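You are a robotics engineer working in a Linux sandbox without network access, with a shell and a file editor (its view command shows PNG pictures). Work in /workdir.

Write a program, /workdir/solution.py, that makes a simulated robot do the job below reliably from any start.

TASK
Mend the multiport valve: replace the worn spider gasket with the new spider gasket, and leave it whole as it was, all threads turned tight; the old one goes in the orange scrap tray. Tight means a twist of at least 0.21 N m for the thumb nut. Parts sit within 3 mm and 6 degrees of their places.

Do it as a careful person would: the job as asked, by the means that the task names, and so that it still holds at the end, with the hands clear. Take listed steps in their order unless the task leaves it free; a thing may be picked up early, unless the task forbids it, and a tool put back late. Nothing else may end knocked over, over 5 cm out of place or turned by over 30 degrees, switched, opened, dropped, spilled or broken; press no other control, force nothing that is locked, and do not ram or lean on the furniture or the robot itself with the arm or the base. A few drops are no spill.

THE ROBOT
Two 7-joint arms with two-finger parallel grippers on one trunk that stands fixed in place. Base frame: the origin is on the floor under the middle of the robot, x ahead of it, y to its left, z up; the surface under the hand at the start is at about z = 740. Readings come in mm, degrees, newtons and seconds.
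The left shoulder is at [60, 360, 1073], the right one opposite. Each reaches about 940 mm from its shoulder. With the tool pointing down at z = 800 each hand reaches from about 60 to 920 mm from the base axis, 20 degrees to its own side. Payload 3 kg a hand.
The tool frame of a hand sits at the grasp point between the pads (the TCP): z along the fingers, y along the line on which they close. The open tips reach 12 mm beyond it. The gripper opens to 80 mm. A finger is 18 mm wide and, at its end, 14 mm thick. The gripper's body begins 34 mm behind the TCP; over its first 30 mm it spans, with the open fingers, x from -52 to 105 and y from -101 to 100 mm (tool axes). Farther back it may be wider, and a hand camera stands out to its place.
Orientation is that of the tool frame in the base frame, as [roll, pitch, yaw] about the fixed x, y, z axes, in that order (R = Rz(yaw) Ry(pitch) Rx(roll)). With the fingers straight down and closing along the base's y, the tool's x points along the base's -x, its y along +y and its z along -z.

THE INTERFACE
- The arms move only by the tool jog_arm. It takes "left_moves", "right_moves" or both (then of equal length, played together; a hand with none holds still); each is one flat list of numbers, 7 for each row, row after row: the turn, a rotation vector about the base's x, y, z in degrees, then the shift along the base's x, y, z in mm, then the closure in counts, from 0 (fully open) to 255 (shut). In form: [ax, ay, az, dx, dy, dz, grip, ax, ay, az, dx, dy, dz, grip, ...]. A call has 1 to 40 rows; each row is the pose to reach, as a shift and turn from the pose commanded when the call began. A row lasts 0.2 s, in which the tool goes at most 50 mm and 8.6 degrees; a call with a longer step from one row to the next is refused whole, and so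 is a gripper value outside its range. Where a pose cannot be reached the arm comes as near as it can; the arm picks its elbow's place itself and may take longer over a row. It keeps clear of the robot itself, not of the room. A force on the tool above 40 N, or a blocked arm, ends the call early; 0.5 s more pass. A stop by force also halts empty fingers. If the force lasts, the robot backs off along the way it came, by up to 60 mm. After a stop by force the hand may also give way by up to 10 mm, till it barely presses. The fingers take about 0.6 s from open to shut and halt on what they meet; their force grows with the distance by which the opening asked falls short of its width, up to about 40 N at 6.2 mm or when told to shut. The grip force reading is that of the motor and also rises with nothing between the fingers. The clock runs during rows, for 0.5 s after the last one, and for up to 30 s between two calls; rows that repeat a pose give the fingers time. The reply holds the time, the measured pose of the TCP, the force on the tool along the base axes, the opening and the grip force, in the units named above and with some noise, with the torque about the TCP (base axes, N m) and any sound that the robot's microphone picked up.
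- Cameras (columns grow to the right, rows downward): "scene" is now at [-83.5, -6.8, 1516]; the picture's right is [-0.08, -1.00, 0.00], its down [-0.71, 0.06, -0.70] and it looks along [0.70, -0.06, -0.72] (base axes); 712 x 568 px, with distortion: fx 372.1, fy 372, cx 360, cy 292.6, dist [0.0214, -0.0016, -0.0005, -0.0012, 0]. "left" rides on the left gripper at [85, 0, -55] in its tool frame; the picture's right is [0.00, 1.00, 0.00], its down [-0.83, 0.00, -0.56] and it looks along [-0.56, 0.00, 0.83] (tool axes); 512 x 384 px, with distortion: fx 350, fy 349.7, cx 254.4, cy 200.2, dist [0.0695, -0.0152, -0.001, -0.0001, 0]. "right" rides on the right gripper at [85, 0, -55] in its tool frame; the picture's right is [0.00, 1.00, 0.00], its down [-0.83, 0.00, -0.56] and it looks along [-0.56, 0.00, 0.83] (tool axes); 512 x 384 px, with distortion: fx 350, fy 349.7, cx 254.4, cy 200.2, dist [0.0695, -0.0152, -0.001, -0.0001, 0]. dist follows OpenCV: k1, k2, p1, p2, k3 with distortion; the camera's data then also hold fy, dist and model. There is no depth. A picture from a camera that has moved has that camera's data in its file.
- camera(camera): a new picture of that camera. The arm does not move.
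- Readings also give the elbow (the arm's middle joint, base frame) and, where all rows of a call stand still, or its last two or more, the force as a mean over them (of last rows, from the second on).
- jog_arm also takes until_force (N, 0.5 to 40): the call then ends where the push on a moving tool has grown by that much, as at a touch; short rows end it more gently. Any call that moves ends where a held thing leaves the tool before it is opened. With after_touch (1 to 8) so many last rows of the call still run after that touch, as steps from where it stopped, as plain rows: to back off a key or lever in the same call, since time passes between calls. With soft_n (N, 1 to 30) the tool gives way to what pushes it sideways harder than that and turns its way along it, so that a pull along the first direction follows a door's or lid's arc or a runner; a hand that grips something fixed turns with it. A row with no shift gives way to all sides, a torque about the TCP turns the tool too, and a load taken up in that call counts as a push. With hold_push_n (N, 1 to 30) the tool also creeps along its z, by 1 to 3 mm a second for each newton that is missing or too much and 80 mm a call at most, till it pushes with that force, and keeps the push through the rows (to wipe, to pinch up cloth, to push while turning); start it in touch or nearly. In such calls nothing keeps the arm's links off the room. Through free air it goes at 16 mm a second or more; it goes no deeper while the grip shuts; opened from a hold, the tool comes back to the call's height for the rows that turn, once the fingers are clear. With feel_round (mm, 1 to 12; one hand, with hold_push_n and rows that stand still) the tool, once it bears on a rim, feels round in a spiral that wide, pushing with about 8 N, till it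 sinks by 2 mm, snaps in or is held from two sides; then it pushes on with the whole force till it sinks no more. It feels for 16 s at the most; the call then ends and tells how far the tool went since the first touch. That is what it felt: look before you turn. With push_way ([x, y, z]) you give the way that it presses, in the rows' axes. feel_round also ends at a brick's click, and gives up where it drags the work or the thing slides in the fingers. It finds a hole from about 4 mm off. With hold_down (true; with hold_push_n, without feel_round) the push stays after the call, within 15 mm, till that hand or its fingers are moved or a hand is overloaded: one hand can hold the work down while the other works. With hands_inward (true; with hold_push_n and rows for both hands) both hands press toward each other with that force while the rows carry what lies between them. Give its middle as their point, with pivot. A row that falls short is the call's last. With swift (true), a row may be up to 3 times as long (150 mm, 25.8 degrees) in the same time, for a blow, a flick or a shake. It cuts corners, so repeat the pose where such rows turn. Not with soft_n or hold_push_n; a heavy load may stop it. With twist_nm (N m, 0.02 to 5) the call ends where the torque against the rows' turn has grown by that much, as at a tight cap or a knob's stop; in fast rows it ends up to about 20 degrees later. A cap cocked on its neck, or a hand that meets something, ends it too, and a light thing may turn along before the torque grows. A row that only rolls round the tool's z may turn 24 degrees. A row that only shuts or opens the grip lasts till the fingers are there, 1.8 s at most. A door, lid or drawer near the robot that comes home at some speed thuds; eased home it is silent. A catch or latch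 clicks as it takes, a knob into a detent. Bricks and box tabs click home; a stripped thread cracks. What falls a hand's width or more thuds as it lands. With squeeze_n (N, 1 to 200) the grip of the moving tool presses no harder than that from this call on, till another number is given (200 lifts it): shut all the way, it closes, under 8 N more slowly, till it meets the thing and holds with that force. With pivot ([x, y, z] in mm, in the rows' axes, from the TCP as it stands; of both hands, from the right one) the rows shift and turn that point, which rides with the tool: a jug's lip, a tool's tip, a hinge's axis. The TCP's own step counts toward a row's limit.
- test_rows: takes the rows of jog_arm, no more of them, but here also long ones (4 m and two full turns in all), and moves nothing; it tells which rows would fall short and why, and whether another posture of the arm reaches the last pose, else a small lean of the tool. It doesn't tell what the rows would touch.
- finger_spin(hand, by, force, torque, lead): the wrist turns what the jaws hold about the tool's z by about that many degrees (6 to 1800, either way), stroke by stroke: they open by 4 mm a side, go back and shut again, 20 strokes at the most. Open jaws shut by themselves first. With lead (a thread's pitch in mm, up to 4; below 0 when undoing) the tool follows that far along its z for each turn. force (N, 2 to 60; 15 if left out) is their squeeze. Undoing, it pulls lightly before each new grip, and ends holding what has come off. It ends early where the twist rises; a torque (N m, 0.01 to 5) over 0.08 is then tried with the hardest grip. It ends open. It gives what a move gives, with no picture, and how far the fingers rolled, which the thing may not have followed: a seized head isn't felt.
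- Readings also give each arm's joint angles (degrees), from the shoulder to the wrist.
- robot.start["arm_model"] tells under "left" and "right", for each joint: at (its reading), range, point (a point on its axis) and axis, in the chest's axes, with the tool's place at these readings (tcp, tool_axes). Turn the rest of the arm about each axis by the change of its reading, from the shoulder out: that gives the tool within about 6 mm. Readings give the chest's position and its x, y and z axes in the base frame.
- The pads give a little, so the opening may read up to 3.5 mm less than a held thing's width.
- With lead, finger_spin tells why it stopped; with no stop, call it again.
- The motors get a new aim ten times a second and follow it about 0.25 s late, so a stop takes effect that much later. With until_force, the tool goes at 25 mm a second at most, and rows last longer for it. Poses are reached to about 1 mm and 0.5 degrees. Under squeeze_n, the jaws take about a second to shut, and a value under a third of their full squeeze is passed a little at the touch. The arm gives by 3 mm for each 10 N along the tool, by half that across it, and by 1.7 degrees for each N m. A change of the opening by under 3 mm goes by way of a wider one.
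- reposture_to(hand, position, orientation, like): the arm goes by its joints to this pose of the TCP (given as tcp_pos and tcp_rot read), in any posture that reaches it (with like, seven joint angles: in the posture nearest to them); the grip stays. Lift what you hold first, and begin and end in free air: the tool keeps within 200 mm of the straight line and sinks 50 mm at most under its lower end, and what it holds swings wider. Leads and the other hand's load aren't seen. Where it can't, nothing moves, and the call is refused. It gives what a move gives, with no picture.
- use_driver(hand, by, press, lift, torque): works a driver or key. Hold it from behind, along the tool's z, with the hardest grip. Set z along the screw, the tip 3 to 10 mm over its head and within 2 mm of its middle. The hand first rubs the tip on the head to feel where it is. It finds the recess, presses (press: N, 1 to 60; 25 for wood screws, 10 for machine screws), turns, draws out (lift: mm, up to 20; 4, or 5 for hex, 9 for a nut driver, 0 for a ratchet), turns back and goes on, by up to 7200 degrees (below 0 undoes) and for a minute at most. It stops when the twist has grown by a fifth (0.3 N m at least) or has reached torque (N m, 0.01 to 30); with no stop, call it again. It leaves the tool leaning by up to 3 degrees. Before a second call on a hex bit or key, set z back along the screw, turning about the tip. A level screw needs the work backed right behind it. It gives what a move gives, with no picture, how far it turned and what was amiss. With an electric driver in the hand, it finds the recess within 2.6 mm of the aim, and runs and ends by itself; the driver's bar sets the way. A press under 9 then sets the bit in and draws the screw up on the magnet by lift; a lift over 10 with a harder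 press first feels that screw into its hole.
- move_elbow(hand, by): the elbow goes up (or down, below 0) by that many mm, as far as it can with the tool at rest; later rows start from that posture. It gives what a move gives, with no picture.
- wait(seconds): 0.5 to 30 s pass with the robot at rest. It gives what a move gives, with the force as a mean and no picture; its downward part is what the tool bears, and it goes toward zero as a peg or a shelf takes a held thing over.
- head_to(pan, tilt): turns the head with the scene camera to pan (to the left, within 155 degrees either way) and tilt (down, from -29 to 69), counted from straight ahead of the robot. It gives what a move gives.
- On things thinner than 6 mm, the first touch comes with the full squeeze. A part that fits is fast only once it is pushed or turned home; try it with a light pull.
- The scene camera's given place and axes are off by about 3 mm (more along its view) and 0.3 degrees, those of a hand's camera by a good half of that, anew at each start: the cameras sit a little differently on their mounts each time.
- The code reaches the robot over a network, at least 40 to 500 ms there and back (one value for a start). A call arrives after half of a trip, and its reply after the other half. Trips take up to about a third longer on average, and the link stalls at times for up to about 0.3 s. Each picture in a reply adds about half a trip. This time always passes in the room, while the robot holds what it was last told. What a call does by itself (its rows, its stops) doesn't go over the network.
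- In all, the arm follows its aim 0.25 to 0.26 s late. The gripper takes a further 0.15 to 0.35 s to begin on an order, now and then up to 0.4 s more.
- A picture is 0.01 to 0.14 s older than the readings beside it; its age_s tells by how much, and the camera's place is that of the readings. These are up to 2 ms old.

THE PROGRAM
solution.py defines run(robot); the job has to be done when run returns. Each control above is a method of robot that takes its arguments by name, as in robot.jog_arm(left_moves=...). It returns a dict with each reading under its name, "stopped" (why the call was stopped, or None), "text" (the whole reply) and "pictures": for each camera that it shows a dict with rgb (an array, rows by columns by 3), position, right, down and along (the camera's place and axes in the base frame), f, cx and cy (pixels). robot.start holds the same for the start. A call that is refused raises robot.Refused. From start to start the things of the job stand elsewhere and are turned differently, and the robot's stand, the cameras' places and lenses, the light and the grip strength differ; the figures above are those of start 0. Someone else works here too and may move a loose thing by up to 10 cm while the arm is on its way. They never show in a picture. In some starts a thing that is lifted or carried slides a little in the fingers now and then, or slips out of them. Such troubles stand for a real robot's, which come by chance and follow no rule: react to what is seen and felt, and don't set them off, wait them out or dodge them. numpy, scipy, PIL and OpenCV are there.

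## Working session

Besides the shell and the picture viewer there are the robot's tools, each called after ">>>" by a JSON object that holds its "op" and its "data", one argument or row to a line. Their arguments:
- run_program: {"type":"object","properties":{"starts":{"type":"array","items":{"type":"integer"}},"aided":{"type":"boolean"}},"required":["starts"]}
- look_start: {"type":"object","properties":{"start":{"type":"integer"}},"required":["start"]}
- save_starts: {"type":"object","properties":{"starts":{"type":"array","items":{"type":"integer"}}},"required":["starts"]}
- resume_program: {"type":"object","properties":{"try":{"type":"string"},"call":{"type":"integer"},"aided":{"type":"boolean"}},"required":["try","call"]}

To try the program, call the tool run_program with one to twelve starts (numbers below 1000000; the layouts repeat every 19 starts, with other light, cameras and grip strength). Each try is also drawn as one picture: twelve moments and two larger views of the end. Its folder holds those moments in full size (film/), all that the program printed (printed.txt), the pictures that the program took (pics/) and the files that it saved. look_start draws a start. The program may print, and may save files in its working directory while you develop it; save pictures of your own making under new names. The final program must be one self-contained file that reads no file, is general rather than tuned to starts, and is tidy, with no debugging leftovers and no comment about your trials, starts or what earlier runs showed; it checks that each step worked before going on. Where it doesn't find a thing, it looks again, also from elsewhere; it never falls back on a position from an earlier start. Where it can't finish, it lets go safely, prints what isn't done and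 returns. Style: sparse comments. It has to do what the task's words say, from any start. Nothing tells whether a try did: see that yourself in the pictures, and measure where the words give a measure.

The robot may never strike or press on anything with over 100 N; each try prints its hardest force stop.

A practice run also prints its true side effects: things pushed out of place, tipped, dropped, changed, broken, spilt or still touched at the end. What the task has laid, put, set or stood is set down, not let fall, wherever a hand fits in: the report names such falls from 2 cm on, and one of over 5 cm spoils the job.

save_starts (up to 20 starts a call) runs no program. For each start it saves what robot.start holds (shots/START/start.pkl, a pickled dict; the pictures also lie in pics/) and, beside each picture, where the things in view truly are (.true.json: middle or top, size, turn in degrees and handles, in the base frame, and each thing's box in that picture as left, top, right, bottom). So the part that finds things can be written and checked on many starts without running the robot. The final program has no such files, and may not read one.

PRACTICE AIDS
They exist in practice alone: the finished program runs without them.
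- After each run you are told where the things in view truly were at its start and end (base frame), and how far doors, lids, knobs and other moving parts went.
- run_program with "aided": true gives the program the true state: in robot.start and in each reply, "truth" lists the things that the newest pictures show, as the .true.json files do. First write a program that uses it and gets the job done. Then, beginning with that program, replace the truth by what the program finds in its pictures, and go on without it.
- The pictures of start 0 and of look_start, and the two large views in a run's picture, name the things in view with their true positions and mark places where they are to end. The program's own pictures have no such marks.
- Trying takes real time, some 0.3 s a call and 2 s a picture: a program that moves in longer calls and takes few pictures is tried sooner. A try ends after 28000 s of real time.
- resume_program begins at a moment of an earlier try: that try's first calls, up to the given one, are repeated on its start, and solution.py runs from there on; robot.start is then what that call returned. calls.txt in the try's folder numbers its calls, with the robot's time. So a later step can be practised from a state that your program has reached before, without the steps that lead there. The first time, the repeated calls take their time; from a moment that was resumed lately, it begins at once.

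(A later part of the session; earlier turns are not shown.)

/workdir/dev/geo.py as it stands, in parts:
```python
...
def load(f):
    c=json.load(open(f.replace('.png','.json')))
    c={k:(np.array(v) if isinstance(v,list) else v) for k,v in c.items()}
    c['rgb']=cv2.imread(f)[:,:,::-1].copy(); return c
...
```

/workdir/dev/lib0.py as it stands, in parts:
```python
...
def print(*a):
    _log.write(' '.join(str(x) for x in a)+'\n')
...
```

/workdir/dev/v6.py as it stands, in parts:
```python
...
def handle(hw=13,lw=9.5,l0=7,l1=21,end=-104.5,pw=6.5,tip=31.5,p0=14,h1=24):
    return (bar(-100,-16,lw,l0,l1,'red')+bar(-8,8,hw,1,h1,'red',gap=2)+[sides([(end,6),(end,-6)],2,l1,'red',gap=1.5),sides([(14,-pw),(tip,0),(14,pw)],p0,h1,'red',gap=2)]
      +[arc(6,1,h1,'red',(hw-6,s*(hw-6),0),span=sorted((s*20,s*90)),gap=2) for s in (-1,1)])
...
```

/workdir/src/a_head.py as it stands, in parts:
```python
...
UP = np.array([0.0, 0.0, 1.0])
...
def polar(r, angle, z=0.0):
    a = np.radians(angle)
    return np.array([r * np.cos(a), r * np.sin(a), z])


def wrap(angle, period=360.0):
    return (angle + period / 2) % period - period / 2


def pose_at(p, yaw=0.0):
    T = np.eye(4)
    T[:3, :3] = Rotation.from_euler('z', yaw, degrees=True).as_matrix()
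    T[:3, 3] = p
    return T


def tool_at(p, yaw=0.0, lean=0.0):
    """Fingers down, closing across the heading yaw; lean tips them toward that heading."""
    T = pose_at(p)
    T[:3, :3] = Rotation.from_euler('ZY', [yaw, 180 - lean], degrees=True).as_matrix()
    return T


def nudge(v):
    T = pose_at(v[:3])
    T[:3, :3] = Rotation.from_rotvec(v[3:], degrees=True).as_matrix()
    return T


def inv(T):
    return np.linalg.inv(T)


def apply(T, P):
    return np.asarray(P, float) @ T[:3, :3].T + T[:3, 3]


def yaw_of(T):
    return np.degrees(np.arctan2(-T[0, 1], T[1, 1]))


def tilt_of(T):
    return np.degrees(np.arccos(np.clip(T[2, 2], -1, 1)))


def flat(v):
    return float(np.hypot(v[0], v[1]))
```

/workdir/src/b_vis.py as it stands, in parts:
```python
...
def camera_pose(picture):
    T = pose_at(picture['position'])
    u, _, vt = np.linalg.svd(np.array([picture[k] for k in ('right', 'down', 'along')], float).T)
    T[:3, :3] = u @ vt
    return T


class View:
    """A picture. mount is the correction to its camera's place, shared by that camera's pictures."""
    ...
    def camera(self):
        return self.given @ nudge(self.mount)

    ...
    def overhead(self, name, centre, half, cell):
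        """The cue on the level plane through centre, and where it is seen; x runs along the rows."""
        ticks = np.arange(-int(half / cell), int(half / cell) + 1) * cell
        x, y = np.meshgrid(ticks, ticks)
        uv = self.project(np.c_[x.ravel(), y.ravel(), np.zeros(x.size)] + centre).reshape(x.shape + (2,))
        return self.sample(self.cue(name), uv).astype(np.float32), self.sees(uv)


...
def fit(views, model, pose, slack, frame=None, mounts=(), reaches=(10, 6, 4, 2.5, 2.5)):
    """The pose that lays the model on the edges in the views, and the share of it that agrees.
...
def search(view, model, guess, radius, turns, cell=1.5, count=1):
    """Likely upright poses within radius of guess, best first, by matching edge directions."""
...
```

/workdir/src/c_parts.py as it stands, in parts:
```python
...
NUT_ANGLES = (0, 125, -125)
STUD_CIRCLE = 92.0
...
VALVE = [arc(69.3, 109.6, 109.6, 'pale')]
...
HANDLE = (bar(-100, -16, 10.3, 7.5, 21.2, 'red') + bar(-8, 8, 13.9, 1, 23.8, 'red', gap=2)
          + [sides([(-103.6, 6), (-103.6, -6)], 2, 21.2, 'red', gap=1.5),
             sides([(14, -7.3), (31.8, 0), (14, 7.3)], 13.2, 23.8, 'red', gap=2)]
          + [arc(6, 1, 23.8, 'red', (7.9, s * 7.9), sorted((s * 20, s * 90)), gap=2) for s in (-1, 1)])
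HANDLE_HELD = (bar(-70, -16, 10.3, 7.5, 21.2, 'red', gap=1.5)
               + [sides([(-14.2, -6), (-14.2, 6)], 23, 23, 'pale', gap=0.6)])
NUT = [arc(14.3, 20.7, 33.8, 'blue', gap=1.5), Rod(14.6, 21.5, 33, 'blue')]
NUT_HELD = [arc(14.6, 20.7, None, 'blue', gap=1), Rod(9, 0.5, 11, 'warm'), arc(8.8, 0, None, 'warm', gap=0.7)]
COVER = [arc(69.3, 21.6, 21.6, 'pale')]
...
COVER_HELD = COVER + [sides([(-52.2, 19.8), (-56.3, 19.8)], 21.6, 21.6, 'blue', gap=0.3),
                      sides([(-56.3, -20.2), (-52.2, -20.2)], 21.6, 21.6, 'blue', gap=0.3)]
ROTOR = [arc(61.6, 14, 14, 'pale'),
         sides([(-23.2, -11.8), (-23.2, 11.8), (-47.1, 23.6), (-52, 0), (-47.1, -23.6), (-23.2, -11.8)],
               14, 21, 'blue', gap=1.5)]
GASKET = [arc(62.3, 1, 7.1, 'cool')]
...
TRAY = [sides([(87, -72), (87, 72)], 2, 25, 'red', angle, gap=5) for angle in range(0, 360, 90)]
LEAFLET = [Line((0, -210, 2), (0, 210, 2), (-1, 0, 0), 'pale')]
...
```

View /workdir/dev/m.png

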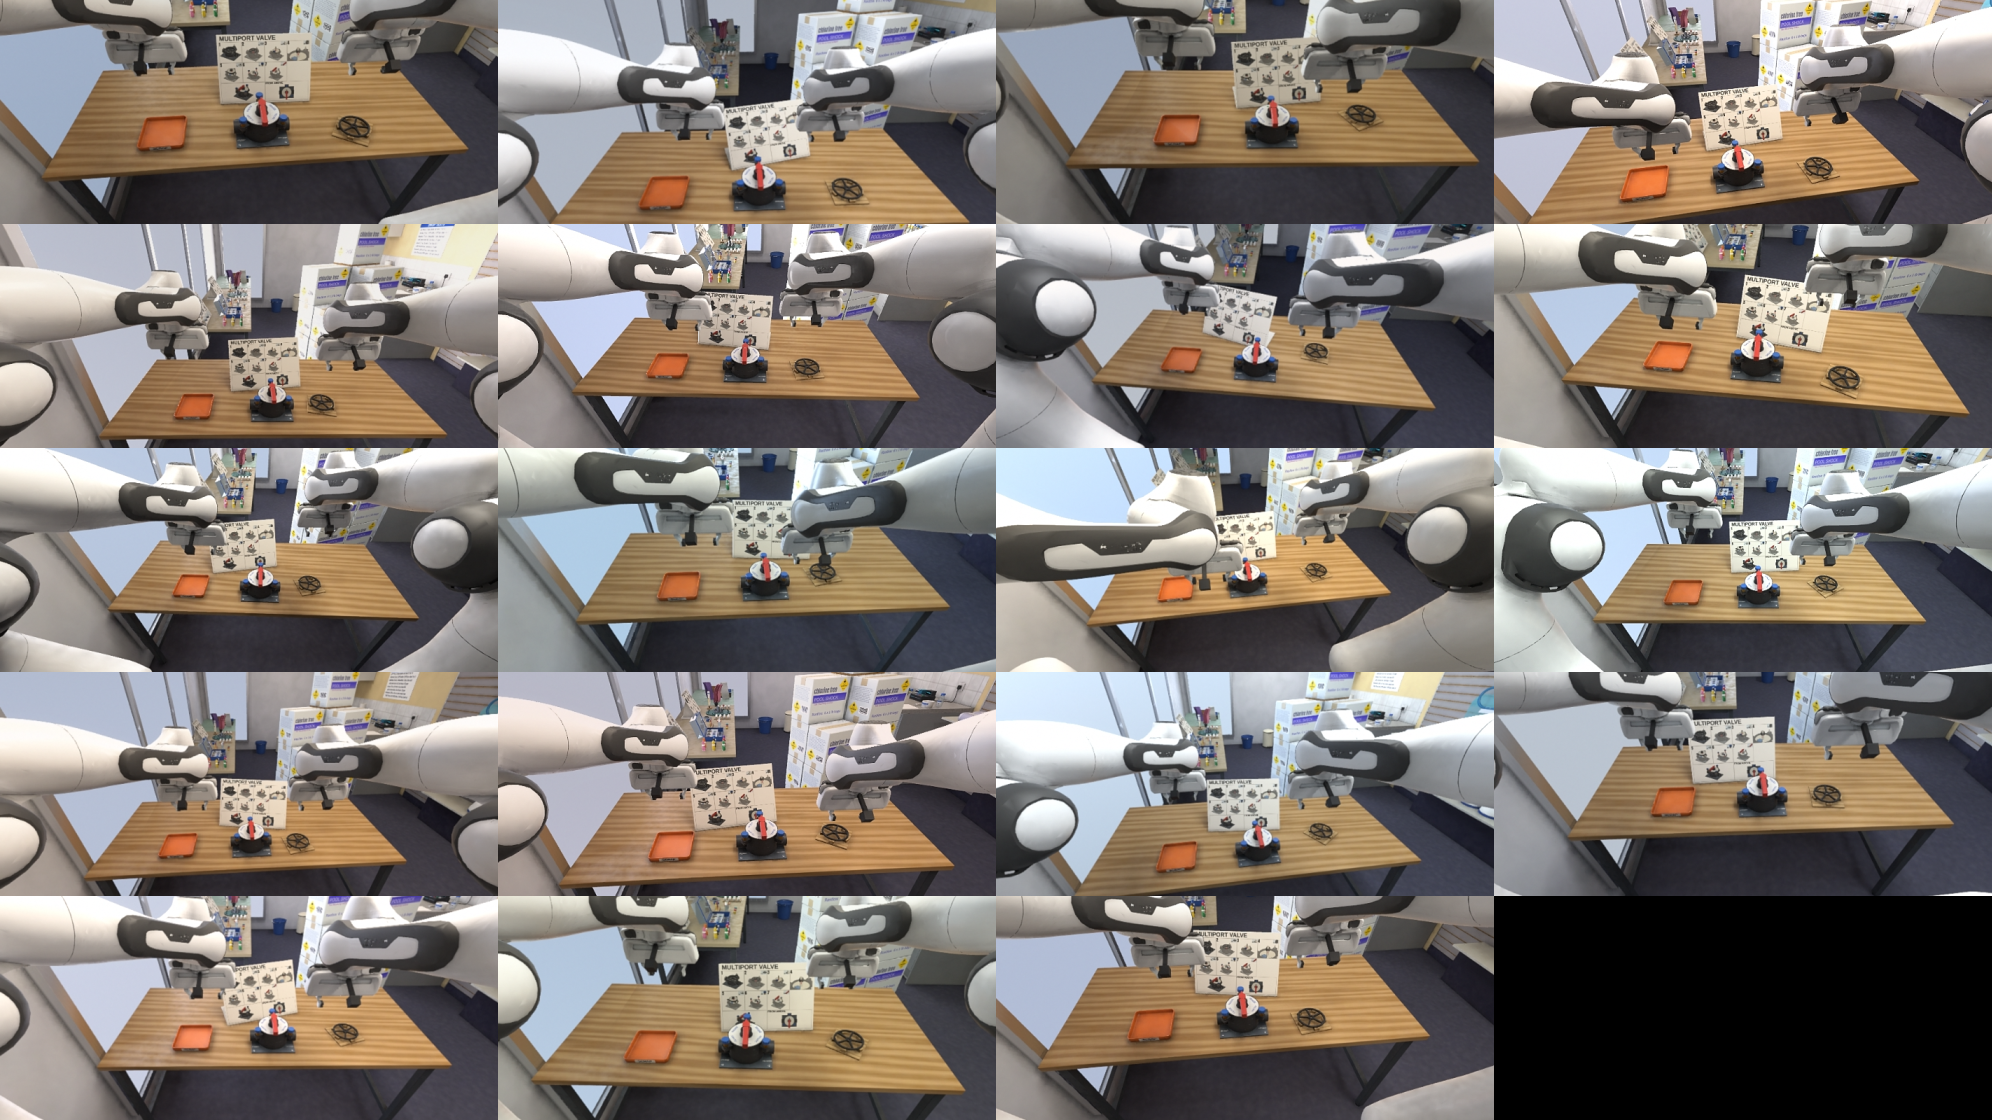

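```bash
cd /workdir; for f in v1 v2 v3 v4 v5; do echo "--- $f"; cat dev/$f.py; done; cat runs/015_start12/truth.txt | head -c 1500; sed -n 1,8p runs/015_start12/log.txt
```

```text
--- v1
exec(open('/workdir/dev/t.py').read())
m=np.zeros(6)
vs=[LV(f'/workdir/runs/002_start0/pics/{n:03d}_right.png',m) for n in (14,16,19,21)]
def model(rd=70,zd=111,rn=14.7,z0=116,z1=130,rc=92):
    return [arc(rd,zd,zd,'pale')]+[arc(rn,z0,z1,'blue',polar(rc,a),gap=2) for a in (0,125,-125)]
T,q=fit(vs,model(),pose_at([680,-110,740]),[5,5,3,.01,.01,3],mounts=[m])
print(show(T),q,m)
for rd in (69,69.5,70,70.5,71):
  for zd in (110,110.5,111,111.5,112):
    m[:]=0
    T,q=fit(vs,model(rd,zd),pose_at([680,-110,740]),[5,5,3,.01,.01,3],mounts=[m])
    e=np.concatenate([((v.project(apply(T,e[:,:3]))-e[:,5:7])*e[:,3:5]).sum(1) for v in vs for e in [edges(v,model(rd,zd),T,3)]])
    print(rd,zd,show(T),round(q,3),m,np.median(abs(e)).round(3))
m[:]=0
T,q=fit(vs,model(),pose_at([680,-110,740]),[5,5,3,.01,.01,3],mounts=[m])
grid([draw(v,[(model(),T)],1.8) for v in vs],2)
--- v2
exec(open('/workdir/dev/t.py').read())
ims=[]
for s in range(19):
    v=LV(f'/workdir/shots/{s}/pics/000_scene.png')
    t=json.load(open(f'/workdir/shots/{s}/pics/000_scene.true.json'))['things']
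    V=np.array([o for o in t if 'handle' in o['name']][0]['centre'])+[36,0,0]
    im=top(v,[V[0]+100,V[1],740],330,0.58,gridstep=50)
    cv2.putText(im,f'{s} {V[:2]}',(5,375),0,.5,(255,255,255),1)
    ims.append(im)
grid(ims,5)
--- v3
exec(open('/workdir/dev/t.py').read())
for s in (5,9):
  run=f'015_start{s}'; last={}
  for l in open(f'/workdir/runs/{run}/log.txt'):
    m=re.match(r'#(\d+) \S+ jog (left|right).* p\[(.*?)\] r\[(.*?)\]',l)
    if m: last[m[2]]=[np.array(m[k].split(),float) for k in (3,4)]
    m=re.match(r'#(\d+) \S+ cam camera=(left|right)',l)
    if m and int(m[1])<62:
        v=RV(run,int(m[1])); p,r=last[m[2]]; print(s,m[1],m[2],Rotation.from_euler('xyz',r,degrees=True).inv().apply(v.tool[:3,3]-p))
--- v4
exec(open('/workdir/dev/t.py').read())
from scipy.optimize import least_squares
VV={5:(780,40),12:(780,-60),17:(680,40),9:(730,-110)}
def model(rd=69.3,zd=109,rn=14.7,z0=116,z1=130,rc=92,an=125):
    return [arc(rd,zd,zd,'pale')]+[arc(rn,z0,z1,'blue',polar(rc,a),gap=2) for a in (0,an,-an)]
data=[]
for s,V in VV.items():
    run=f'015_start{s}'; M={'left':np.zeros(6),'right':np.zeros(6)}
    tr=truths(run); ns=[n for n in tr if 4<n<34]
    vs=[RV(run,n,M) for n in ns]
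    vs=[v for v in vs if np.linalg.norm(v.project(np.array([[*V,850]]))[0]-[256,192])<90]
    T,q=fit(vs,model(),pose_at([*V,740]),[5,5,3,.01,.01,3],mounts=list(M.values()))
    print(s,len(vs),show(T),round(q,2),M)
    data.append((vs,T,M))
def cost(**k):
    out=[]
    for vs,T,M in data:
        T,q=fit(vs,model(**k),T,[5,5,3,.01,.01,3],mounts=list(M.values()),reaches=(2.5,))
        e=np.concatenate([((v.project(apply(T,e[:,:3]))-e[:,5:7])*e[:,3:5]).sum(1) for v in vs for e in [edges(v,model(**k),T,3)]])
        out.append((np.mean(e**2/(e**2+.5)),T[2,3]))
    return np.mean(out,0)
base=dict(rd=69.3,zd=109,rn=14.7,z0=116,z1=130,rc=92,an=125)
for it in range(2):
  for k in base:
    c=[cost(**{**base,k:base[k]+d})[0] for d in (-.3,0,.3)]
    base[k]+=np.clip(.15*(c[0]-c[2])/max(c[0]-2*c[1]+c[2],1e-6),-.5,.5)
  print({k:round(v,2) for k,v in base.items()},cost(**base))
for vs,T,M in data:
    T,q=fit(vs,model(**base),T,[5,5,3,.01,.01,3],mounts=list(M.values())); print(show(T),round(q,2),M)
grid([draw(v,[(model(**base),T)],.9) for vs,T,M in data for v in vs[::3][:4]],4)
--- v5
exec(open('/workdir/dev/t.py').read())
m,vs=cal0()
P=lambda n,w=80,r='010': LV(f'/workdir/runs/{r}_start0/pics/{n:03d}_right.png',m,w)
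ims=[top(P(265),[680,-110,819],75,4),top(P(262),[680,-110,827],75,4),top(P(268),[639.6,98,748],112,2.68),top(P(282),[680,-110,849.6],75,4),top(P(221),[680,-110,800],75,4,2),top(P(249),[680,-110,807],75,4,2)]
grid(ims,3)
{"n": 4, "truth": [{"name": "new spider gasket", "centre": [783.0, -326.0, 763.0], "size": [124.0, 124.0, 7.0], "yaw": -80.0, "tilt": 0, "foot_top_z": [760.0, 767.0]}, {"name": "valve cover", "centre": [796.0, -60.0, 851.0], "size": [187.0, 177.0, 47.0], "yaw": -90.0, "tilt": 0, "foot_top_z": [828.0, 875.0]}, {"name": "valve handle", "centre": [744.0, -60.0, 887.0], "size": [26.0, 136.0, 24.0], "yaw": -90.0, "tilt": 3, "foot_top_z": [872.0, 903.0]}, {"name": "thumb nut", "centre": [872.0, -60.0, 853.0], "size": [30.0, 30.0, 34.0], "yaw": -90.0, "tilt": 0, "foot_top_z": [836.0, 870.0]}, {"name": "thumb nut", "centre": [727.0, 15.0, 853.0], "size": [30.0, 30.0, 34.0], "yaw": -90.0, "tilt": 0, "foot_top_z": [836.0, 870.0]}, {"name": "thumb nut", "centre": [727.0, -135.0, 853.0], "size": [30.0, 30.0, 34.0], "yaw": -90.0, "tilt": 0, "foot_top_z": [836.0, 870.0]}, {"name": "scrap", "top": [800.0, 340.0, 744.0], "size": [169.0, 169.0], "yaw": -90.0}], "w": {"left": 79.9, "right": 80.1}}
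{"n": 6, "truth": [{"name": "new spider gasket", "centre": [783.0, -326.0, 763.0], "size": [124.0, 124.0, 7.0], "yaw": -80.0, "tilt": 0, "foot_top_z": [760.0, 767.0]}, {"name": "valve cover", "centre": [796.0, -60.0, 851.0], "size": [187.0, 177.0, 47.0], "yaw": -90.0, "tilt": 0, "foot_top_z": [828.0, 875.0]}, {"name": "valve handle", "centre": [744.0, -60.0, 887.0], "size": [26.0, 136.0, 24.0], "yaw": -90.0, "tilt": 3, "foot_top_z": [872.0, 903.0]}, {"name": "thumb nut", "centre": [872.0, -60.0, 853.#1 2.7 jog left_mo=10 p[377.9 480.3 1018.6] r[-179.8 0.1 179.9] F[-0.2 0.0 0.2] Mz0.0 w79.9 g0.0 j7 -11.7
#2 4.9 jog right_m=8 p[380.9 -480.7 1018.7] r[179.8 0.1 -179.9] F[-0.8 0.7 0.4] Mz-0.04 w80.1 g0.0 j7 -13.9
#3 6.4 hea pan=0,tilt=48
#4 6.4 cam camera=scene
#5 9.5 jog left_mo=11 p[778.6 339.7 931.3] r[179.8 -15.2 -180.0] F[-0.7 -0.7 -0.1] Mz0.01 w79.9 g0.2 j7 -0.6
#6 9.5 cam camera=left
#7 10.8 jog left_mo=2 p[779.0 338.1 988.7] r[179.9 -0.2 180.0] F[0.0 0.4 -1.3] Mz-0.01 w79.9 g0.1 j7 -0.7
#8 13.4 jog left_mo=11 p[748.6 -41.1 987.2] r[-179.8 0.0 -144.6] F[0.2 0.5 -0.2] Mz-0.02 w79.9 g0.0 j7 64.4
```

```bash
cd /workdir; python3 - <<'E'
import re
s=open('src/a_head.py').read()
s=s.replace('''def flat(v):
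    return float(np.hypot(v[0], v[1]))
''','''def flat(v):
    return float(np.hypot(v[0], v[1]))


def apart(A, B):
    return flat(A[:3, 3] - B[:3, 3])


def raised(T, height):
    return pose_at(UP * height) @ T


def placed(posts, T):
    """Posts are upright cylinders (x, y, radius, top) that stand for a thing's bulk."""
    posts = np.array(posts, float)
    posts[:, [0, 1, 3]] = apply(T, posts[:, [0, 1, 3]])
    return posts


def beside(points, posts):
    return np.linalg.norm(points[:, None, :2] - posts[:, :2], axis=2) - posts[:, 2]


def clearance(points, posts):
    return np.maximum(beside(points, posts), points[:, None, 2] - posts[:, 3]).min()
''')
open('src/a_head.py','w').write(s)

s=open('src/c_parts.py').read()
s+='''
BODY_POSTS = [(0, 0, 73, 88), (0, 88, 30, 75), (0, -88, 30, 75), (0, 0, 135, 8)]
BODY_POSTS += [(*polar(STUD_CIRCLE, a)[:2], r, top) for a in NUT_ANGLES for r, top in ((16, 88), (5, 109))]
BOARD_POSTS = [(0, 0, 102, 0)]
LEAFLET_POSTS = [(20 * k + 20, y, 25, 54 * k + 54) for k in range(5) for y in range(-210, 211, 30)]


# ---------------------------------------------------------------- the loose things

class Thing:
    """Something that can be seen, and that someone may move."""
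    symmetry = 360
    slack = (4, 4, 0.5, 0.3, 0.3, 4)
    sure = 0.6

    def __init__(self, name, pose=None):
        self.name, self.pose, self.fitted = name, pose, False


class Tray(Thing):
    outline, symmetry, sure, floor = TRAY, 90, 0.4, 4
    posts = [(x, y, 62, 25) for x in (-44, 44) for y in (-44, 44)]


class Part(Thing):
    """A part of the valve.

    grips are (place, yaw) on it; jaws is the opening to come with, width the one that it reads.
    entry is how far over its seat it first meets the valve, play how much too high it may sit.
    slide is how it may shift in the fingers, in the tool's axes; middle and size are its footprint.
    """
    leans = (0, 12, 22)
    middle = (0, 0, 0)
    slide = (3, 0.4, 3, 0.2, 3, 0.5)
    play = 2.0

    def __init__(self, name, seat=None):
        super().__init__(name, seat)
        self.seat, self.fitted, self.grip = seat, seat is not None, None

    @property
    def height(self):
        return max(post[3] for post in self.posts)


class Handle(Part):
    outline, outline_held = HANDLE, HANDLE_HELD
    posts = [(x, 0, 14, 24) for x in range(-92, 21, 16)]
    grips, jaws, width = [((0, 0, 14.5), 0)], 45, 25.4
    level, entry, play, middle, size = 137.2, 14, 2.5, (-36, 0, 0), 70


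class Nut(Part):
    outline, outline_held, symmetry, leans = NUT, NUT_HELD, 30, (0, -30)
    slack, slide = (4, 4, 0.3, 0.01, 0.01, 0.01), (3, 0.4, 3, 0.2, 3, 0.01)
    posts = [(0, 0, 15, 34)]
    grips, jaws, width = [((0, 0, 31), 0)], 41, 28.6
    level, entry, play, size = 103.0, 6, 2.5, 25
    pitch, run = 1.25, 7.0


class Cover(Part):
    outline, outline_held = COVER, COVER_HELD
    slide = (3, 0.4, 3, 0.2, 3, 3)
    posts = [(0, 0, 73, 22), (0, 0, 22, 47)] + [(*polar(90, a)[:2], 17, 8) for a in NUT_ANGLES]
    grips, jaws, width = [((0, 0, 41), 0)], 62, 43.5
    level, entry, size = 88.0, 48, 100


class Rotor(Part):
    outline = outline_held = ROTOR
    posts = [(0, 0, 62, 21), (0, 0, 14, 38), (0, 0, 9, 84)]
    grips, jaws, width = [((0, 0, 79), 90), ((0, 0, 79), -90)], 30, 9.5
    level, entry, size = 67.0, 22, 62


class Gasket(Part):
    outline = outline_held = GASKET
    symmetry, slack = 72, (4, 4, 3, 3, 3, 4)
    posts = [(0, 0, 62, 7)]
    grips, jaws, width = [((32, 0, 12.5), 180)], 18, 6.0
    level, entry, size = 60.0, 28, 62
'''
open('src/c_parts.py','w').write(s)
E
cat > src/d_arm.py <<'E'


# ---------------------------------------------------------------- arms

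HAND = np.array([(x, y, z) for y in np.linspace(-101, 101, 19) for x, z in ((-20, -34.5), (0, -34.5), (20, -34.5),
                                                                           (-32, -60), (32, -60))]
                + [(x, y, z) for x, z in ((-53, -43), (-37, -43), (70, -47), (88, -47), (106, -47))
                   for y in (-14, 0, 14)])


def fingers(jaws):
    return np.array([(x, s * (jaws / 2 + y), z) for x in (-9, 9) for s in (-1, 1)
                     for y, z in ((0, 12), (14, 12), (16, -8), (30, -28))])


class Mishap(Exception):
    """A step has not worked."""


class Arm:
    """One arm. It keeps the commanded place, yaw and lean; the yaw is not wrapped."""

    def __init__(self, robot, side):
        self.robot, self.side = robot, side
        self.sign = 1 if side == 'left' else -1
        self.shoulder = np.array([60.0, 360.0 * self.sign, 1073.0])
        self.mount = np.zeros(6)
        self.reply = robot.start
        self.jaws, self.load = 80.0, None
        self.eye = inv(self.tool) @ camera_pose(robot.start['pictures'][side])
        self.sync()

    def reading(self, name):
        return np.array(self.reply[f'{self.side}_{name}'], float)

    @property
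    def tool(self):
        T = pose_at(self.reading('tcp_pos'))
        T[:3, :3] = Rotation.from_euler('xyz', self.reading('tcp_rot'), degrees=True).as_matrix()
        return T

    @property
    def opening(self):
        return float(self.reading('grip_width'))

    @property
    def bulk(self):
        """Points on the hand and on the underside of its load, in the tool frame."""
        if self.load is None:
            return np.vstack([HAND, fingers(80), fingers(20)])
        rim = [polar(r, a) + (x, y, 0) for x, y, r, _ in self.load.posts for a in range(0, 360, 30)]
        return np.vstack([HAND, fingers(self.load.width), apply(inv(self.load.grip), rim)])

    def bearing(self, p):
        return np.degrees(np.arctan2(p[1] - self.shoulder[1], p[0] - self.shoulder[0]))

    def yaw_range(self, p):
        """The yaws that the wrist allows with the fingers down."""
        return self.bearing(p) + np.array([-195.0, 103.0] if self.sign > 0 else [-103.0, 195.0])

    def spare(self, T):
        """How much reach is left at a tool pose."""
        d = T[:3, 3] - self.shoulder
        along = d @ T[:3, 2]
        return 716 - np.hypot(np.sqrt(max(d @ d - along ** 2, 0)) - 88, along - 207)

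    def aim(self, T):
        """A tool pose as place, yaw and lean."""
        middle = self.yaw_range(T[:3, 3]).mean()
        yaw = middle + wrap(yaw_of(T) - middle)
        return T[:3, 3].copy(), yaw, np.degrees(np.arctan2(T[:3, 2] @ polar(1, yaw), -T[2, 2]))

    def sync(self):
        self.p, yaw, self.lean = self.aim(self.tool)
        near = self.bearing(self.p) + self.sign * self.reading('joint angles')[6]
        self.yaw, self.turn = near + wrap(yaw - near), self.tool[:3, :3]

    def encode(self, rows):
        numbers, last = [], np.zeros(3)
        for p, yaw, lean, jaws in rows:
            v = Rotation.from_matrix(tool_at(0, yaw, lean)[:3, :3] @ self.turn.T).as_rotvec(degrees=True)
            other = v * (1 - 360 / max(np.linalg.norm(v), 1e-6))
            last = min(v, other, key=lambda u: np.linalg.norm(u - last))
            numbers += [*last, *(p - self.p), np.clip(255 * (1 - jaws / 80), 0, 255)]
        return {f'{self.side}_moves': [float(x) for x in numbers]}

    def play(self, rows, **options):
        """Runs rows of (place, yaw, lean, jaws); tells whether they ran without a stop."""
        for i in range(0, len(rows), 40):
            self.reply = self.robot.jog_arm(**self.encode(rows[i:i + 40]), **options)
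            p, self.yaw, self.lean, self.jaws = rows[i:i + 40][-1]
            self.p, self.turn = np.array(p, float), tool_at(0, self.yaw, self.lean)[:3, :3]
            stopped = bool(self.reply['stopped'])
            if stopped or 'out of reach' in self.reply['text'] or 'hold_push_n' in options:
                self.sync()
            if self.load and self.opening < 0.5 * self.load.width:
                raise Mishap(f'the {self.load.name} has slipped out')
            if stopped:
                return False
        return True

    def leg(self, rows, p=None, yaw=None, lean=None, jaws=None, step=45.0, turn=8.0, rest=0):
        """rows, followed by a straight leg and some rows at rest."""
        start = rows[-1] if rows else (self.p, self.yaw, self.lean, self.jaws)
        end = [old if new is None else new for old, new in zip(start, (p, yaw, lean, jaws))]
        shift, swing, tip = np.asarray(end[0], float) - start[0], end[1] - start[1], end[2] - start[2]
        n = max(1, int(np.ceil(max(np.linalg.norm(shift) / step, np.hypot(swing, tip) / turn) - 1e-6)))
        return rows + [(start[0] + shift * f, start[1] + swing * f, start[2] + tip * f, end[3])
                       for f in [(i + 1) / n for i in range(n)] + [1.0] * rest]

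    def go(self, p=None, yaw=None, lean=None, jaws=None, step=45.0, turn=8.0, rest=0, **options):
        return self.play(self.leg([], p, yaw, lean, jaws, step, turn, rest), **options)

    def settle(self, T):
        """Corrects the measured pose of the tool to T."""
        for _ in range(3):
            miss = inv(T) @ self.tool
            self.sync()
            if np.linalg.norm(miss[:3, 3]) < 0.4 and max(tilt_of(miss), abs(yaw_of(miss))) < 0.3:
                return
            self.go(*self.aim(T), step=15, rest=1)

    def snap(self):
        picture = self.robot.camera(camera=self.side)['pictures'][self.side]
        return View(picture, self.mount, camera_pose(picture) @ inv(self.eye), self.opening)

    def viewpoint(self, target, distance, yaw, lean=0.0):
        return tool_at(target - apply(tool_at(0, yaw, lean) @ self.eye, UP * distance), yaw, lean)
E
cat > src/e_job.py <<'E'


# ---------------------------------------------------------------- the bench

class Bench:
    """What stands where, and how to look and move among it."""

    def __init__(self, robot):
        self.robot = robot
        self.left, self.right = Arm(robot, 'left'), Arm(robot, 'right')
        self.out = None
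        self.scene_mount = np.zeros(6)
        self.valve, self.table = None, 740.0
        self.fixtures, self.things = np.array([(0, 0, 5000, self.table)]), []

    def posts(self, but=None, wander=0.0):
        """All that may be in the way; what is loose is widened by wander."""
        held = (self.left.load, self.right.load, but)
        return np.vstack([self.fixtures] + [placed(t.posts, t.pose) + (0, 0, 0 if t.fitted else wander, 0)
                                            for t in self.things if t not in held])

    def travel(self, arm, T, jaws=None, rest=0):
        """Up, across and down to a tool pose, over all that is in between."""
        if self.out not in (None, arm):
            self.withdraw(self.out)
        self.out = arm
        p, yaw, lean = arm.aim(T)
        rows, step = [], 30 if arm.load else 45
        if flat(p - arm.p) > 15 or np.hypot(yaw - arm.yaw, lean - arm.lean) > 12:
            posts, bulk, height = self.posts(wander=100), arm.bulk, 0
            for f in np.linspace(0, 1, 30):
                here = tool_at((arm.p + f * (p - arm.p)) * (1, 1, 0), arm.yaw + f * (yaw - arm.yaw),
                               arm.lean + f * (lean - arm.lean))
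                points = apply(here, bulk)
                height = max(height, 15 + (posts[:, 3] - points[:, 2:])[beside(points, posts) < 20].max())
            if height > arm.p[2]:
                rows = arm.leg(rows, (*arm.p[:2], height), step=step, rest=1)
            if height > p[2]:
                rows = arm.leg(rows, (*p[:2], height), yaw, lean, jaws, step, rest=1)
        if not arm.play(arm.leg(rows, p, yaw, lean, jaws, step, rest=rest)):
            raise Mishap(f'the {arm.side} hand has met something on its way')

    def withdraw(self, arm):
        self.out = arm
        self.travel(arm, tool_at((310, 540 * arm.sign, 1020)), None if arm.load else 80)
        self.out = None

    def scene(self):
        return View(self.robot.camera(camera='scene')['pictures']['scene'], self.scene_mount)

    def scenes(self):
        for pan, tilt in ((0, 48), (25, 48), (-25, 48), (0, 60)):
            self.robot.head_to(pan=pan, tilt=tilt)
            yield self.scene()

    def look(self, arm, target, distance=230, turn=0.0):
        """A hand picture of a point, from the nearest clear place that the arm reaches."""
        places = [arm.viewpoint(target, distance + more, arm.bearing(target) + turn, lean)
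                  for more in (0, 40, 80, 130) for lean in (0, 12, 24)]
        places = [T for T in places if arm.spare(T) > 3 and clearance(apply(T, arm.bulk), self.posts()) > 20]
        if not places:
            return None
        self.travel(arm, places[0], None if arm.load else 80, rest=2)
        return arm.snap()

    def is_other(self, thing, pose):
        return any(type(t) is type(thing) and t is not thing and apart(t.pose, pose) < 20 for t in self.things)

    def spot(self, view, thing, guess):
        """The thing's pose in a view, as near to guess as may be, or None."""
        x, y, z = guess[:3, 3]
        for level in (z, self.table) if z > self.table + 6 else (self.table,):
            found = search(view, thing.outline, pose_at((x, y, level)), 130, range(0, thing.symmetry, 6), count=4)
            found = [fit([view], thing.outline, pose, thing.slack) for pose, _ in found]
            found = [pose for pose, share in found if share > thing.sure and not self.is_other(thing, pose)]
            if found:
                return min(found, key=lambda pose: apart(pose, guess))
        return None

    def glimpses(self, view, thing, level, count):
        """Where the scene camera may show the thing."""
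        found = search(view, thing.outline, pose_at((750, 0, level)), 650, range(0, thing.symmetry, 9), 2.5, count)
        return [pose for pose, _ in found if not self.is_other(thing, pose)]

    def leads(self, arm, thing):
        """Places to look for a thing, the likeliest first."""
        last = thing.pose
        yield last
        yield from (pose_at(polar(130, angle)) @ last for angle in range(0, 360, 90))
        self.withdraw(arm)
        for view in self.scenes():
            yield from self.glimpses(view, thing, self.table, 4)

    def locate(self, arm, thing, leads=None):
        """Finds a thing with the hand camera; gives the view that shows it."""
        for guess in leads or self.leads(arm, thing):
            for _ in range(3):
                view = self.look(arm, apply(guess, (0, 0, 15)))
                pose = view and self.spot(view, thing, guess)
                if pose is None:
                    break
                if apart(pose, guess) < 35:
                    thing.pose = pose
                    return view
                guess = pose
        raise Mishap(f'the {thing.name} is not found')

    def calibrate(self, arm, pose, slack, tour):
        """Looks at the valve from several sides and fits it and the hand's camera together."""
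        views = [self.look(arm, apply(pose, (0, 0, 110)), distance, -arm.sign * turn) for distance, turn in tour]
        pose, share = fit([view for view in views if view], VALVE, pose, slack, mounts=[arm.mount])
        if share < 0.55:
            raise Mishap('the valve is not seen clearly')
        return pose

    def survey(self):
        """Finds the valve and what stands round it; gives the arm that is nearer and the scene."""
        self.fixtures[0, 3] += 200
        for arm in (self.left, self.right):
            self.withdraw(arm)
        self.fixtures[0, 3] = self.table
        for scene in self.scenes():
            [(rough, score)] = search(scene, VALVE, pose_at((750, 0, self.table)), 650, range(0, 360, 8), 3)
            if score > 0.4:
                break
        else:
            raise Mishap('the valve is not found')
        ground = self.fixtures
        [(leaflet, score)] = search(scene, LEAFLET, pose_at(rough[:3, 3] + (200, 0, 0)), 300, range(-40, 41, 4), 4)
        leaflet, _ = fit([scene], LEAFLET, leaflet, (8, 8, 0.5, 0.01, 0.01, 5), reaches=(5, 3, 2.5))
        standing = placed(LEAFLET_POSTS, leaflet) if score > 0.35 else np.zeros((0, 4))
        self.fixtures = np.vstack([ground, standing, placed([(0, 0, 120, 165)], rough)])
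        near, far = (self.left, self.right) if rough[1, 3] > 0 else (self.right, self.left)
        view = self.look(near, apply(rough, (0, 0, 110)), 260)
        if view is None:
            raise Mishap('the valve is out of reach')
        [(pose, _)] = search(view, VALVE, rough, 50, range(-12, 13, 3))
        pose, _ = fit([view], VALVE, pose, (5, 5, 10, 0.01, 0.01, 3))
        pose = self.calibrate(near, pose, (5, 5, 8, 0.01, 0.01, 3),
                              ((300, -45), (200, -90), (200, 0), (200, 90), (200, 180)))
        if far is self.right:
            self.calibrate(far, pose, (0.01,) * 6, ((240, -35), (300, 0), (240, 35)))
        self.valve, self.table = pose, pose[2, 3]
        self.scene_mount[:3] = scene.given[:3, :3].T @ (pose - rough)[:3, 3]
        ground[0, 3] = self.table
        self.fixtures = np.vstack([ground, placed(standing, pose_at((pose - rough)[:3, 3])), placed(BODY_POSTS, pose)])
        return near, scene

    def vacancy(self, arm, part, coming):
        """A bare place on the table for the part that leaves room for the parts to come."""
        view, cell = self.scene(), 5
        centre = self.valve[:3, 3]
        warm, seen = view.overhead('warm', centre, 800, cell)
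        red, _ = view.overhead('red', centre, 800, cell)
        x, y = np.meshgrid(*[np.arange(-800, 801, cell)] * 2)
        places = np.dstack([x, y, 0 * x]).reshape(-1, 3) + centre
        ring = seen & (np.abs(np.hypot(x, y) - 150) < 8) & (x < 0)
        bare = seen & (warm > 0.5 * np.median(warm[ring])) & (red < np.median(red[ring]) + 0.15)
        room = cv2.distanceTransform(bare.astype(np.uint8), cv2.DIST_L2, 5).ravel() * cell
        places, room = places[room > 30], room[room > 30]
        room = np.minimum(room, beside(places, self.posts()[1:]).min(1))
        reach = np.linalg.norm((places - arm.shoulder)[:, :2], axis=1)
        cost = np.linalg.norm(places - centre, axis=1) + 3 * np.maximum(reach - 720, 0)
        queue = sorted([part] + coming, key=lambda other: -other.size)
        for margin, wanted in ((40, queue), (28, queue), (16, queue), (16, [part])):
            free, plan = room.copy(), {}
            for other in wanted:
                fits = np.flatnonzero((free > other.size + margin) & (reach < 780))
                poses = (self.parking(arm, other, places[i]) for i in fits[np.argsort(cost[fits])][:600:3])
                plan[other] = next((pose for pose in poses if pose is not None), None)
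                if plan[other] is None:
                    break
                free = np.minimum(free, np.linalg.norm(places - apply(plan[other], other.middle), axis=1) - other.size)
            else:
                return plan[part]
        raise Mishap(f'there is no room for the {part.name}')

    def parking(self, arm, part, place):
        """The part's pose with its middle at place, if the hand has room there."""
        if part.height > 60 and any(isinstance(t, (Gasket, Tray)) and flat(t.pose[:3, 3] - place) < 175
                                    for t in self.things):
            return None
        pose = pose_at(place, yaw_of(self.valve)) @ pose_at(-np.array(part.middle))
        grip = part.grip if part is arm.load else tool_at(*part.grips[0])
        merit, pose = self.stance(arm, part, pose, grip, ease=12)
        return pose if merit > 0 else None

    def stance(self, arm, part, pose, grip, ease=0.0):
        """Of a part's equal poses, the one that the hand takes best with this grip, and its merit."""
        others = self.posts(but=part)
        around = others[beside(pose[None, :3, 3], others)[0] > 0]
        options = []
        for turn in range(0, 360, part.symmetry):
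            P = pose @ pose_at(0, turn)
            T = P @ grip
            p, yaw, _ = arm.aim(T)
            low, high = arm.yaw_range(p)
            least = min(arm.spare(T) - 1.5, yaw - low, high - yaw) - ease
            if least > 0:
                least = min(least, clearance(apply(T, fingers(part.jaws)), around) - 3 - ease,
                            clearance(apply(T, HAND), np.vstack([others, placed(part.posts, P)])) - 3 - ease)
            options.append((least if least <= 0 else 100 + min(least, 10) - abs(yaw - arm.bearing(p)) / 30, P))
        return max(options, key=lambda option: option[0])

    def choose_grip(self, arm, part, goal=None):
        """The best grip on a part where it lies, which must also serve at the goal."""
        options = []
        for place, yaw in part.grips:
            for lean in part.leans:
                grip = tool_at(place, yaw, lean)
                merit, pose = self.stance(arm, part, part.pose, grip)
                if goal is not None:
                    merit = min(merit, self.stance(arm, part, goal, grip)[0])
                options.append((merit - abs(lean) if merit > 0 else merit, pose, grip))
        merit, pose, grip = max(options, key=lambda option: option[0])
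        if merit <= 0:
            raise Mishap(f'the hand cannot get at the {part.name}')
        part.pose, part.grip = pose, grip


# ---------------------------------------------------------------- the job

class Job(Bench):
    FREE_TURN = 2250
    TWIST = 0.38

    def reach_for(self, arm, part, goal=None):
        """Brings the open fingers round a part, after a last look from close by if it lies loose."""
        view = None if part.fitted else self.locate(arm, part)
        self.choose_grip(arm, part, goal)
        above = part.height + 22 - part.grip[2, 3]
        self.travel(arm, raised(part.pose @ part.grip, above), part.jaws, rest=1)
        if view:
            close = arm.snap()
            pose, share = fit([close], part.outline, part.pose, part.slack)
            if share < 0.45 or apart(pose, part.pose) > 3:
                raise Mishap(f'the {part.name} is no longer where it was')
            part.pose, _ = fit([view, close], part.outline, part.pose, part.slack)
        T = part.pose @ part.grip
        arm.settle(raised(T, above))
        arm.go(T[:3, 3], step=4, until_force=5)
        if arm.p[2] > T[2, 3] + 2.5:
            raise Mishap(f'the fingers have landed on something at the {part.name}')

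    def shut(self, arm, part):
        arm.go(jaws=0)
        if abs(arm.opening - part.width) > 2.5:
            raise Mishap(f'the fingers have missed the {part.name}')

    def pick(self, arm, part, goal=None):
        self.reach_for(arm, part, goal)
        self.shut(arm, part)
        if isinstance(part, Nut) and part.fitted:
            self.unscrew(arm, part)
        top = arm.p + UP * (part.entry + 8 if part.fitted else 20)
        arm.load, part.fitted = part, False
        if not arm.go(top, step=5, until_force=15) and not arm.go(top, step=3, soft_n=2):
            raise Mishap(f'the {part.name} is stuck')

    def regard(self, arm):
        """Sees how the load sits in the fingers now."""
        part, view = arm.load, arm.snap()
        best, most = None, 0.4
        for x, z, tip in ((0, 0, 0), (5, 0, 0), (-5, 0, 0), (0, 6, 0), (0, -6, 0), (0, 0, 7), (0, 0, -7)):
            start = view.tool @ nudge([x, 0, z, 0, tip, 0]) @ inv(part.grip)
            pose, share = fit([view], part.outline_held, start, part.slide, view.tool, reaches=(20, 12, 7, 4, 2.5, 2.5))
            if share > most + 0.05:
                best, most = pose, share
        if best is not None:
            part.grip = inv(best) @ view.tool

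    def hover(self, arm, goal, above, look=True):
        """Holds the load level and true over goal; gives the tool pose that has it there."""
        part = arm.load
        _, goal = self.stance(arm, part, goal, part.grip)
        self.travel(arm, raised(goal @ part.grip, above + 10), rest=1)
        if look:
            self.regard(arm)
        arm.settle(raised(goal @ part.grip, above))
        return goal @ part.grip

    def release(self, arm):
        part, arm.load = arm.load, None
        part.pose = arm.tool @ inv(part.grip)
        arm.go(jaws=part.jaws)

    def back_off(self, arm, part):
        arm.go(arm.p + UP * (part.height + 22 - part.grip[2, 3]), step=10)

    def set_down(self, arm, goal):
        part = arm.load
        T = self.hover(arm, goal, 12)
        touched = not arm.go(T[:3, 3] - UP * 10, step=2, until_force=3.5)
        if not touched or arm.p[2] > T[2, 3] + 6:
            raise Mishap(f'the {part.name} has not come down where it should')
        self.release(arm)
        part.pose = pose_at((*part.pose[:2, 3], goal[2, 3]), yaw_of(part.pose))
        self.back_off(arm, part)

    def park(self, arm, part):
        coming = [t for t in self.things if t.fitted and not isinstance(t, Gasket)]
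        self.set_down(arm, self.vacancy(arm, part, coming))

    def scrap(self, arm, part):
        self.locate(arm, self.tray)
        self.set_down(arm, pose_at(apply(self.tray.pose, UP * self.tray.floor), yaw_of(self.valve)))
        self.locate(arm, part, [part.pose])
        if np.abs((inv(self.tray.pose) @ part.pose)[:2, 3]).max() > 25:
            raise Mishap(f'the {part.name} is not in the tray')

    def sink(self, arm, part, T):
        """Lowers the load toward tool pose T, feeling for the way in; tells whether it got there."""
        for _ in range(3):
            arm.go(np.append(arm.p[:2], T[2, 3] - 3), step=2, until_force=5)
            gap = arm.p[2] - T[2, 3]
            if gap < part.play:
                return True
            arm.go(rest=2, hold_push_n=9, feel_round=4, push_way=[0, 0, -1])
            if arm.p[2] - T[2, 3] > gap - 1.5:
                return False
        return arm.p[2] - T[2, 3] < part.play

    def seat(self, arm, part):
        for _ in range(3):
            plain = not isinstance(part, Gasket)
            if not plain:
                self.hover(arm, pose_at((-20, 200 * arm.sign, 0)) @ part.seat, 60)
            T = self.hover(arm, part.seat, part.entry + 4, look=plain)
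            if self.sink(arm, part, T):
                break
            arm.go(np.append(arm.p[:2], T[2, 3] + part.entry + 8), step=5)
        else:
            raise Mishap(f'the {part.name} does not go home')
        self.release(arm)
        part.pose, part.fitted = part.seat, True
        if isinstance(part, Nut):
            self.screw(arm, part)
        self.back_off(arm, part)

    def swing(self, arm):
        """The yaws between which the hand can turn a nut from where it stands."""
        if abs(arm.lean) < 15:
            return arm.yaw_range(arm.p)
        back = arm.bearing(arm.p) - 180 * arm.sign
        posts = self.posts()
        yaws = [yaw for yaw in back + arm.sign * np.arange(-33, 46, 2)
                if clearance(apply(tool_at(arm.p, yaw, arm.lean), HAND), posts) > 3]
        return min(yaws), max(yaws)

    def stroke(self, arm, nut, yaw, rows=()):
        """Rows that let go of a nut, go back to yaw and take hold of it again."""
        rows = arm.leg(arm.leg(list(rows), jaws=nut.jaws), yaw=yaw, turn=23 if abs(arm.lean) < 1 else 16)
        return arm.leg(rows, jaws=0)

    def unscrew(self, arm, nut):
        p, _, arm_lean = arm.aim(nut.pose @ nut.grip)
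        low, high = self.swing(arm)
        upright = abs(arm_lean) < 15
        turned, options = 0.0, {} if upright else {'swift': True}
        arm.go(lean=arm_lean)
        while turned < 2 * self.FREE_TURN:
            turned += high - low
            top = p + UP * min(turned / 360 * nut.pitch, nut.run)
            rows = arm.leg(self.stroke(arm, nut, low), top, high, turn=23 if upright else 16)
            if not arm.play(rows, **options) or abs(arm.opening - nut.width) > 2.5:
                raise Mishap(f'the {nut.name} does not turn')
            if turned > self.FREE_TURN:
                if arm.go(top + UP * 4, step=1, until_force=5):
                    return
                arm.go(top)
        raise Mishap(f'the {nut.name} does not come free')

    def screw(self, arm, nut):
        """Turns a nut down until it twice stands the twist from a fresh grip."""
        self.choose_grip(arm, nut)
        p, _, lean = arm.aim(nut.pose @ nut.grip)
        if abs(lean - arm.lean) > 15:
            self.back_off(arm, nut)
            self.reach_for(arm, nut)
        arm.go(p, lean=lean)
        arm.settle(tool_at(p, arm.yaw, lean))
        low, high = self.swing(arm)
        upright = abs(lean) < 15
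        turned, stops = 0.0, 0
        while stops < 3:
            if turned > 1.6 * self.FREE_TURN:
                raise Mishap(f'the {nut.name} does not get tight')
            arm.play(self.stroke(arm, nut, high), **({} if upright else {'swift': True}))
            if abs(arm.opening - nut.width) > 2.5:
                raise Mishap(f'the fingers have missed the {nut.name}')
            end = max(low, high - 40) if stops else low
            pace = 2 if stops else 8 if not upright else 23 if turned < 1500 else 12
            down = p - UP * min((turned + high - end) / 360 * nut.pitch, nut.run)
            stopped = not arm.go(down, end, lean, turn=pace, twist_nm=self.TWIST)
            turned += high - arm.yaw
            stops = stops + 1 if stopped else 0
        arm.go(jaws=nut.jaws)
        nut.pose = raised(nut.seat, -nut.run)

    def recover(self, arm, part):
        """Gets the hand clear after a mishap, with the part set down if it is still held."""
        if arm.load and arm.opening < 0.5 * part.width:
            arm.load = None
            part.pose = pose_at((*(arm.tool @ inv(part.grip))[:2, 3], self.table))
        if arm.load:
            arm.go(arm.p + UP * 30, step=10)
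            self.park(arm, part)
        else:
            arm.go(jaws=part.jaws)
            arm.go(arm.p + UP * 30, step=10)

    def transfer(self, arm, part, place, goal=None):
        for attempts_left in range(5, -1, -1):
            try:
                self.pick(arm, part, goal)
                return place(arm, part)
            except Mishap as mishap:
                print(f'Trouble: {mishap}.')
                self.recover(arm, part)
                if not attempts_left:
                    raise

    def prepare(self):
        self.main, scene = self.survey()

        def fitted(kind, name, place=(0, 0, 0)):
            return kind(name, self.valve @ pose_at(place + UP * kind.level))

        self.handle, self.cover = fitted(Handle, 'handle'), fitted(Cover, 'cover')
        self.rotor, self.worn = fitted(Rotor, 'rotor'), fitted(Gasket, 'worn gasket')
        self.nuts = [fitted(Nut, f'thumb nut {i + 1}', polar(STUD_CIRCLE, a)) for i, a in enumerate(NUT_ANGLES)]
        for nut in self.nuts:
            nut.pose = raised(nut.seat, -nut.run)
        self.handle.pose = self.handle.seat @ nudge([0, 0, 0.3, 0, -3, 0])
        self.things = [self.handle, *self.nuts, self.cover, self.rotor, self.worn]
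        self.tray, self.new = Tray('scrap tray'), Gasket('new gasket')
        self.tray.pose = self.glimpses(scene, self.tray, self.table, 1)[0]
        self.things.append(self.tray)
        self.locate(self.right, self.new, self.glimpses(scene, self.new, self.table + 20, 6))
        self.new.seat = self.worn.seat
        self.fixtures = np.vstack([self.fixtures, placed(BOARD_POSTS, self.new.pose)])
        self.things.append(self.new)

    def work(self):
        self.prepare()
        for part in (self.handle, *self.nuts, self.cover, self.rotor):
            self.transfer(self.main, part, self.park)
        self.transfer(self.left, self.worn, self.scrap)
        self.transfer(self.right, self.new, self.seat, self.new.seat)
        for part in (self.rotor, self.cover, *self.nuts, self.handle):
            self.transfer(self.main, part, self.seat, part.seat)
        self.look(self.main, apply(self.valve, (0, 0, 110)))
        self.withdraw(self.main)


def run(robot):
    job = Job(robot)
    try:
        job.work()
    except Mishap as mishap:
        print(f'Not done: {mishap}.')
E
```

```text
(no output)
```

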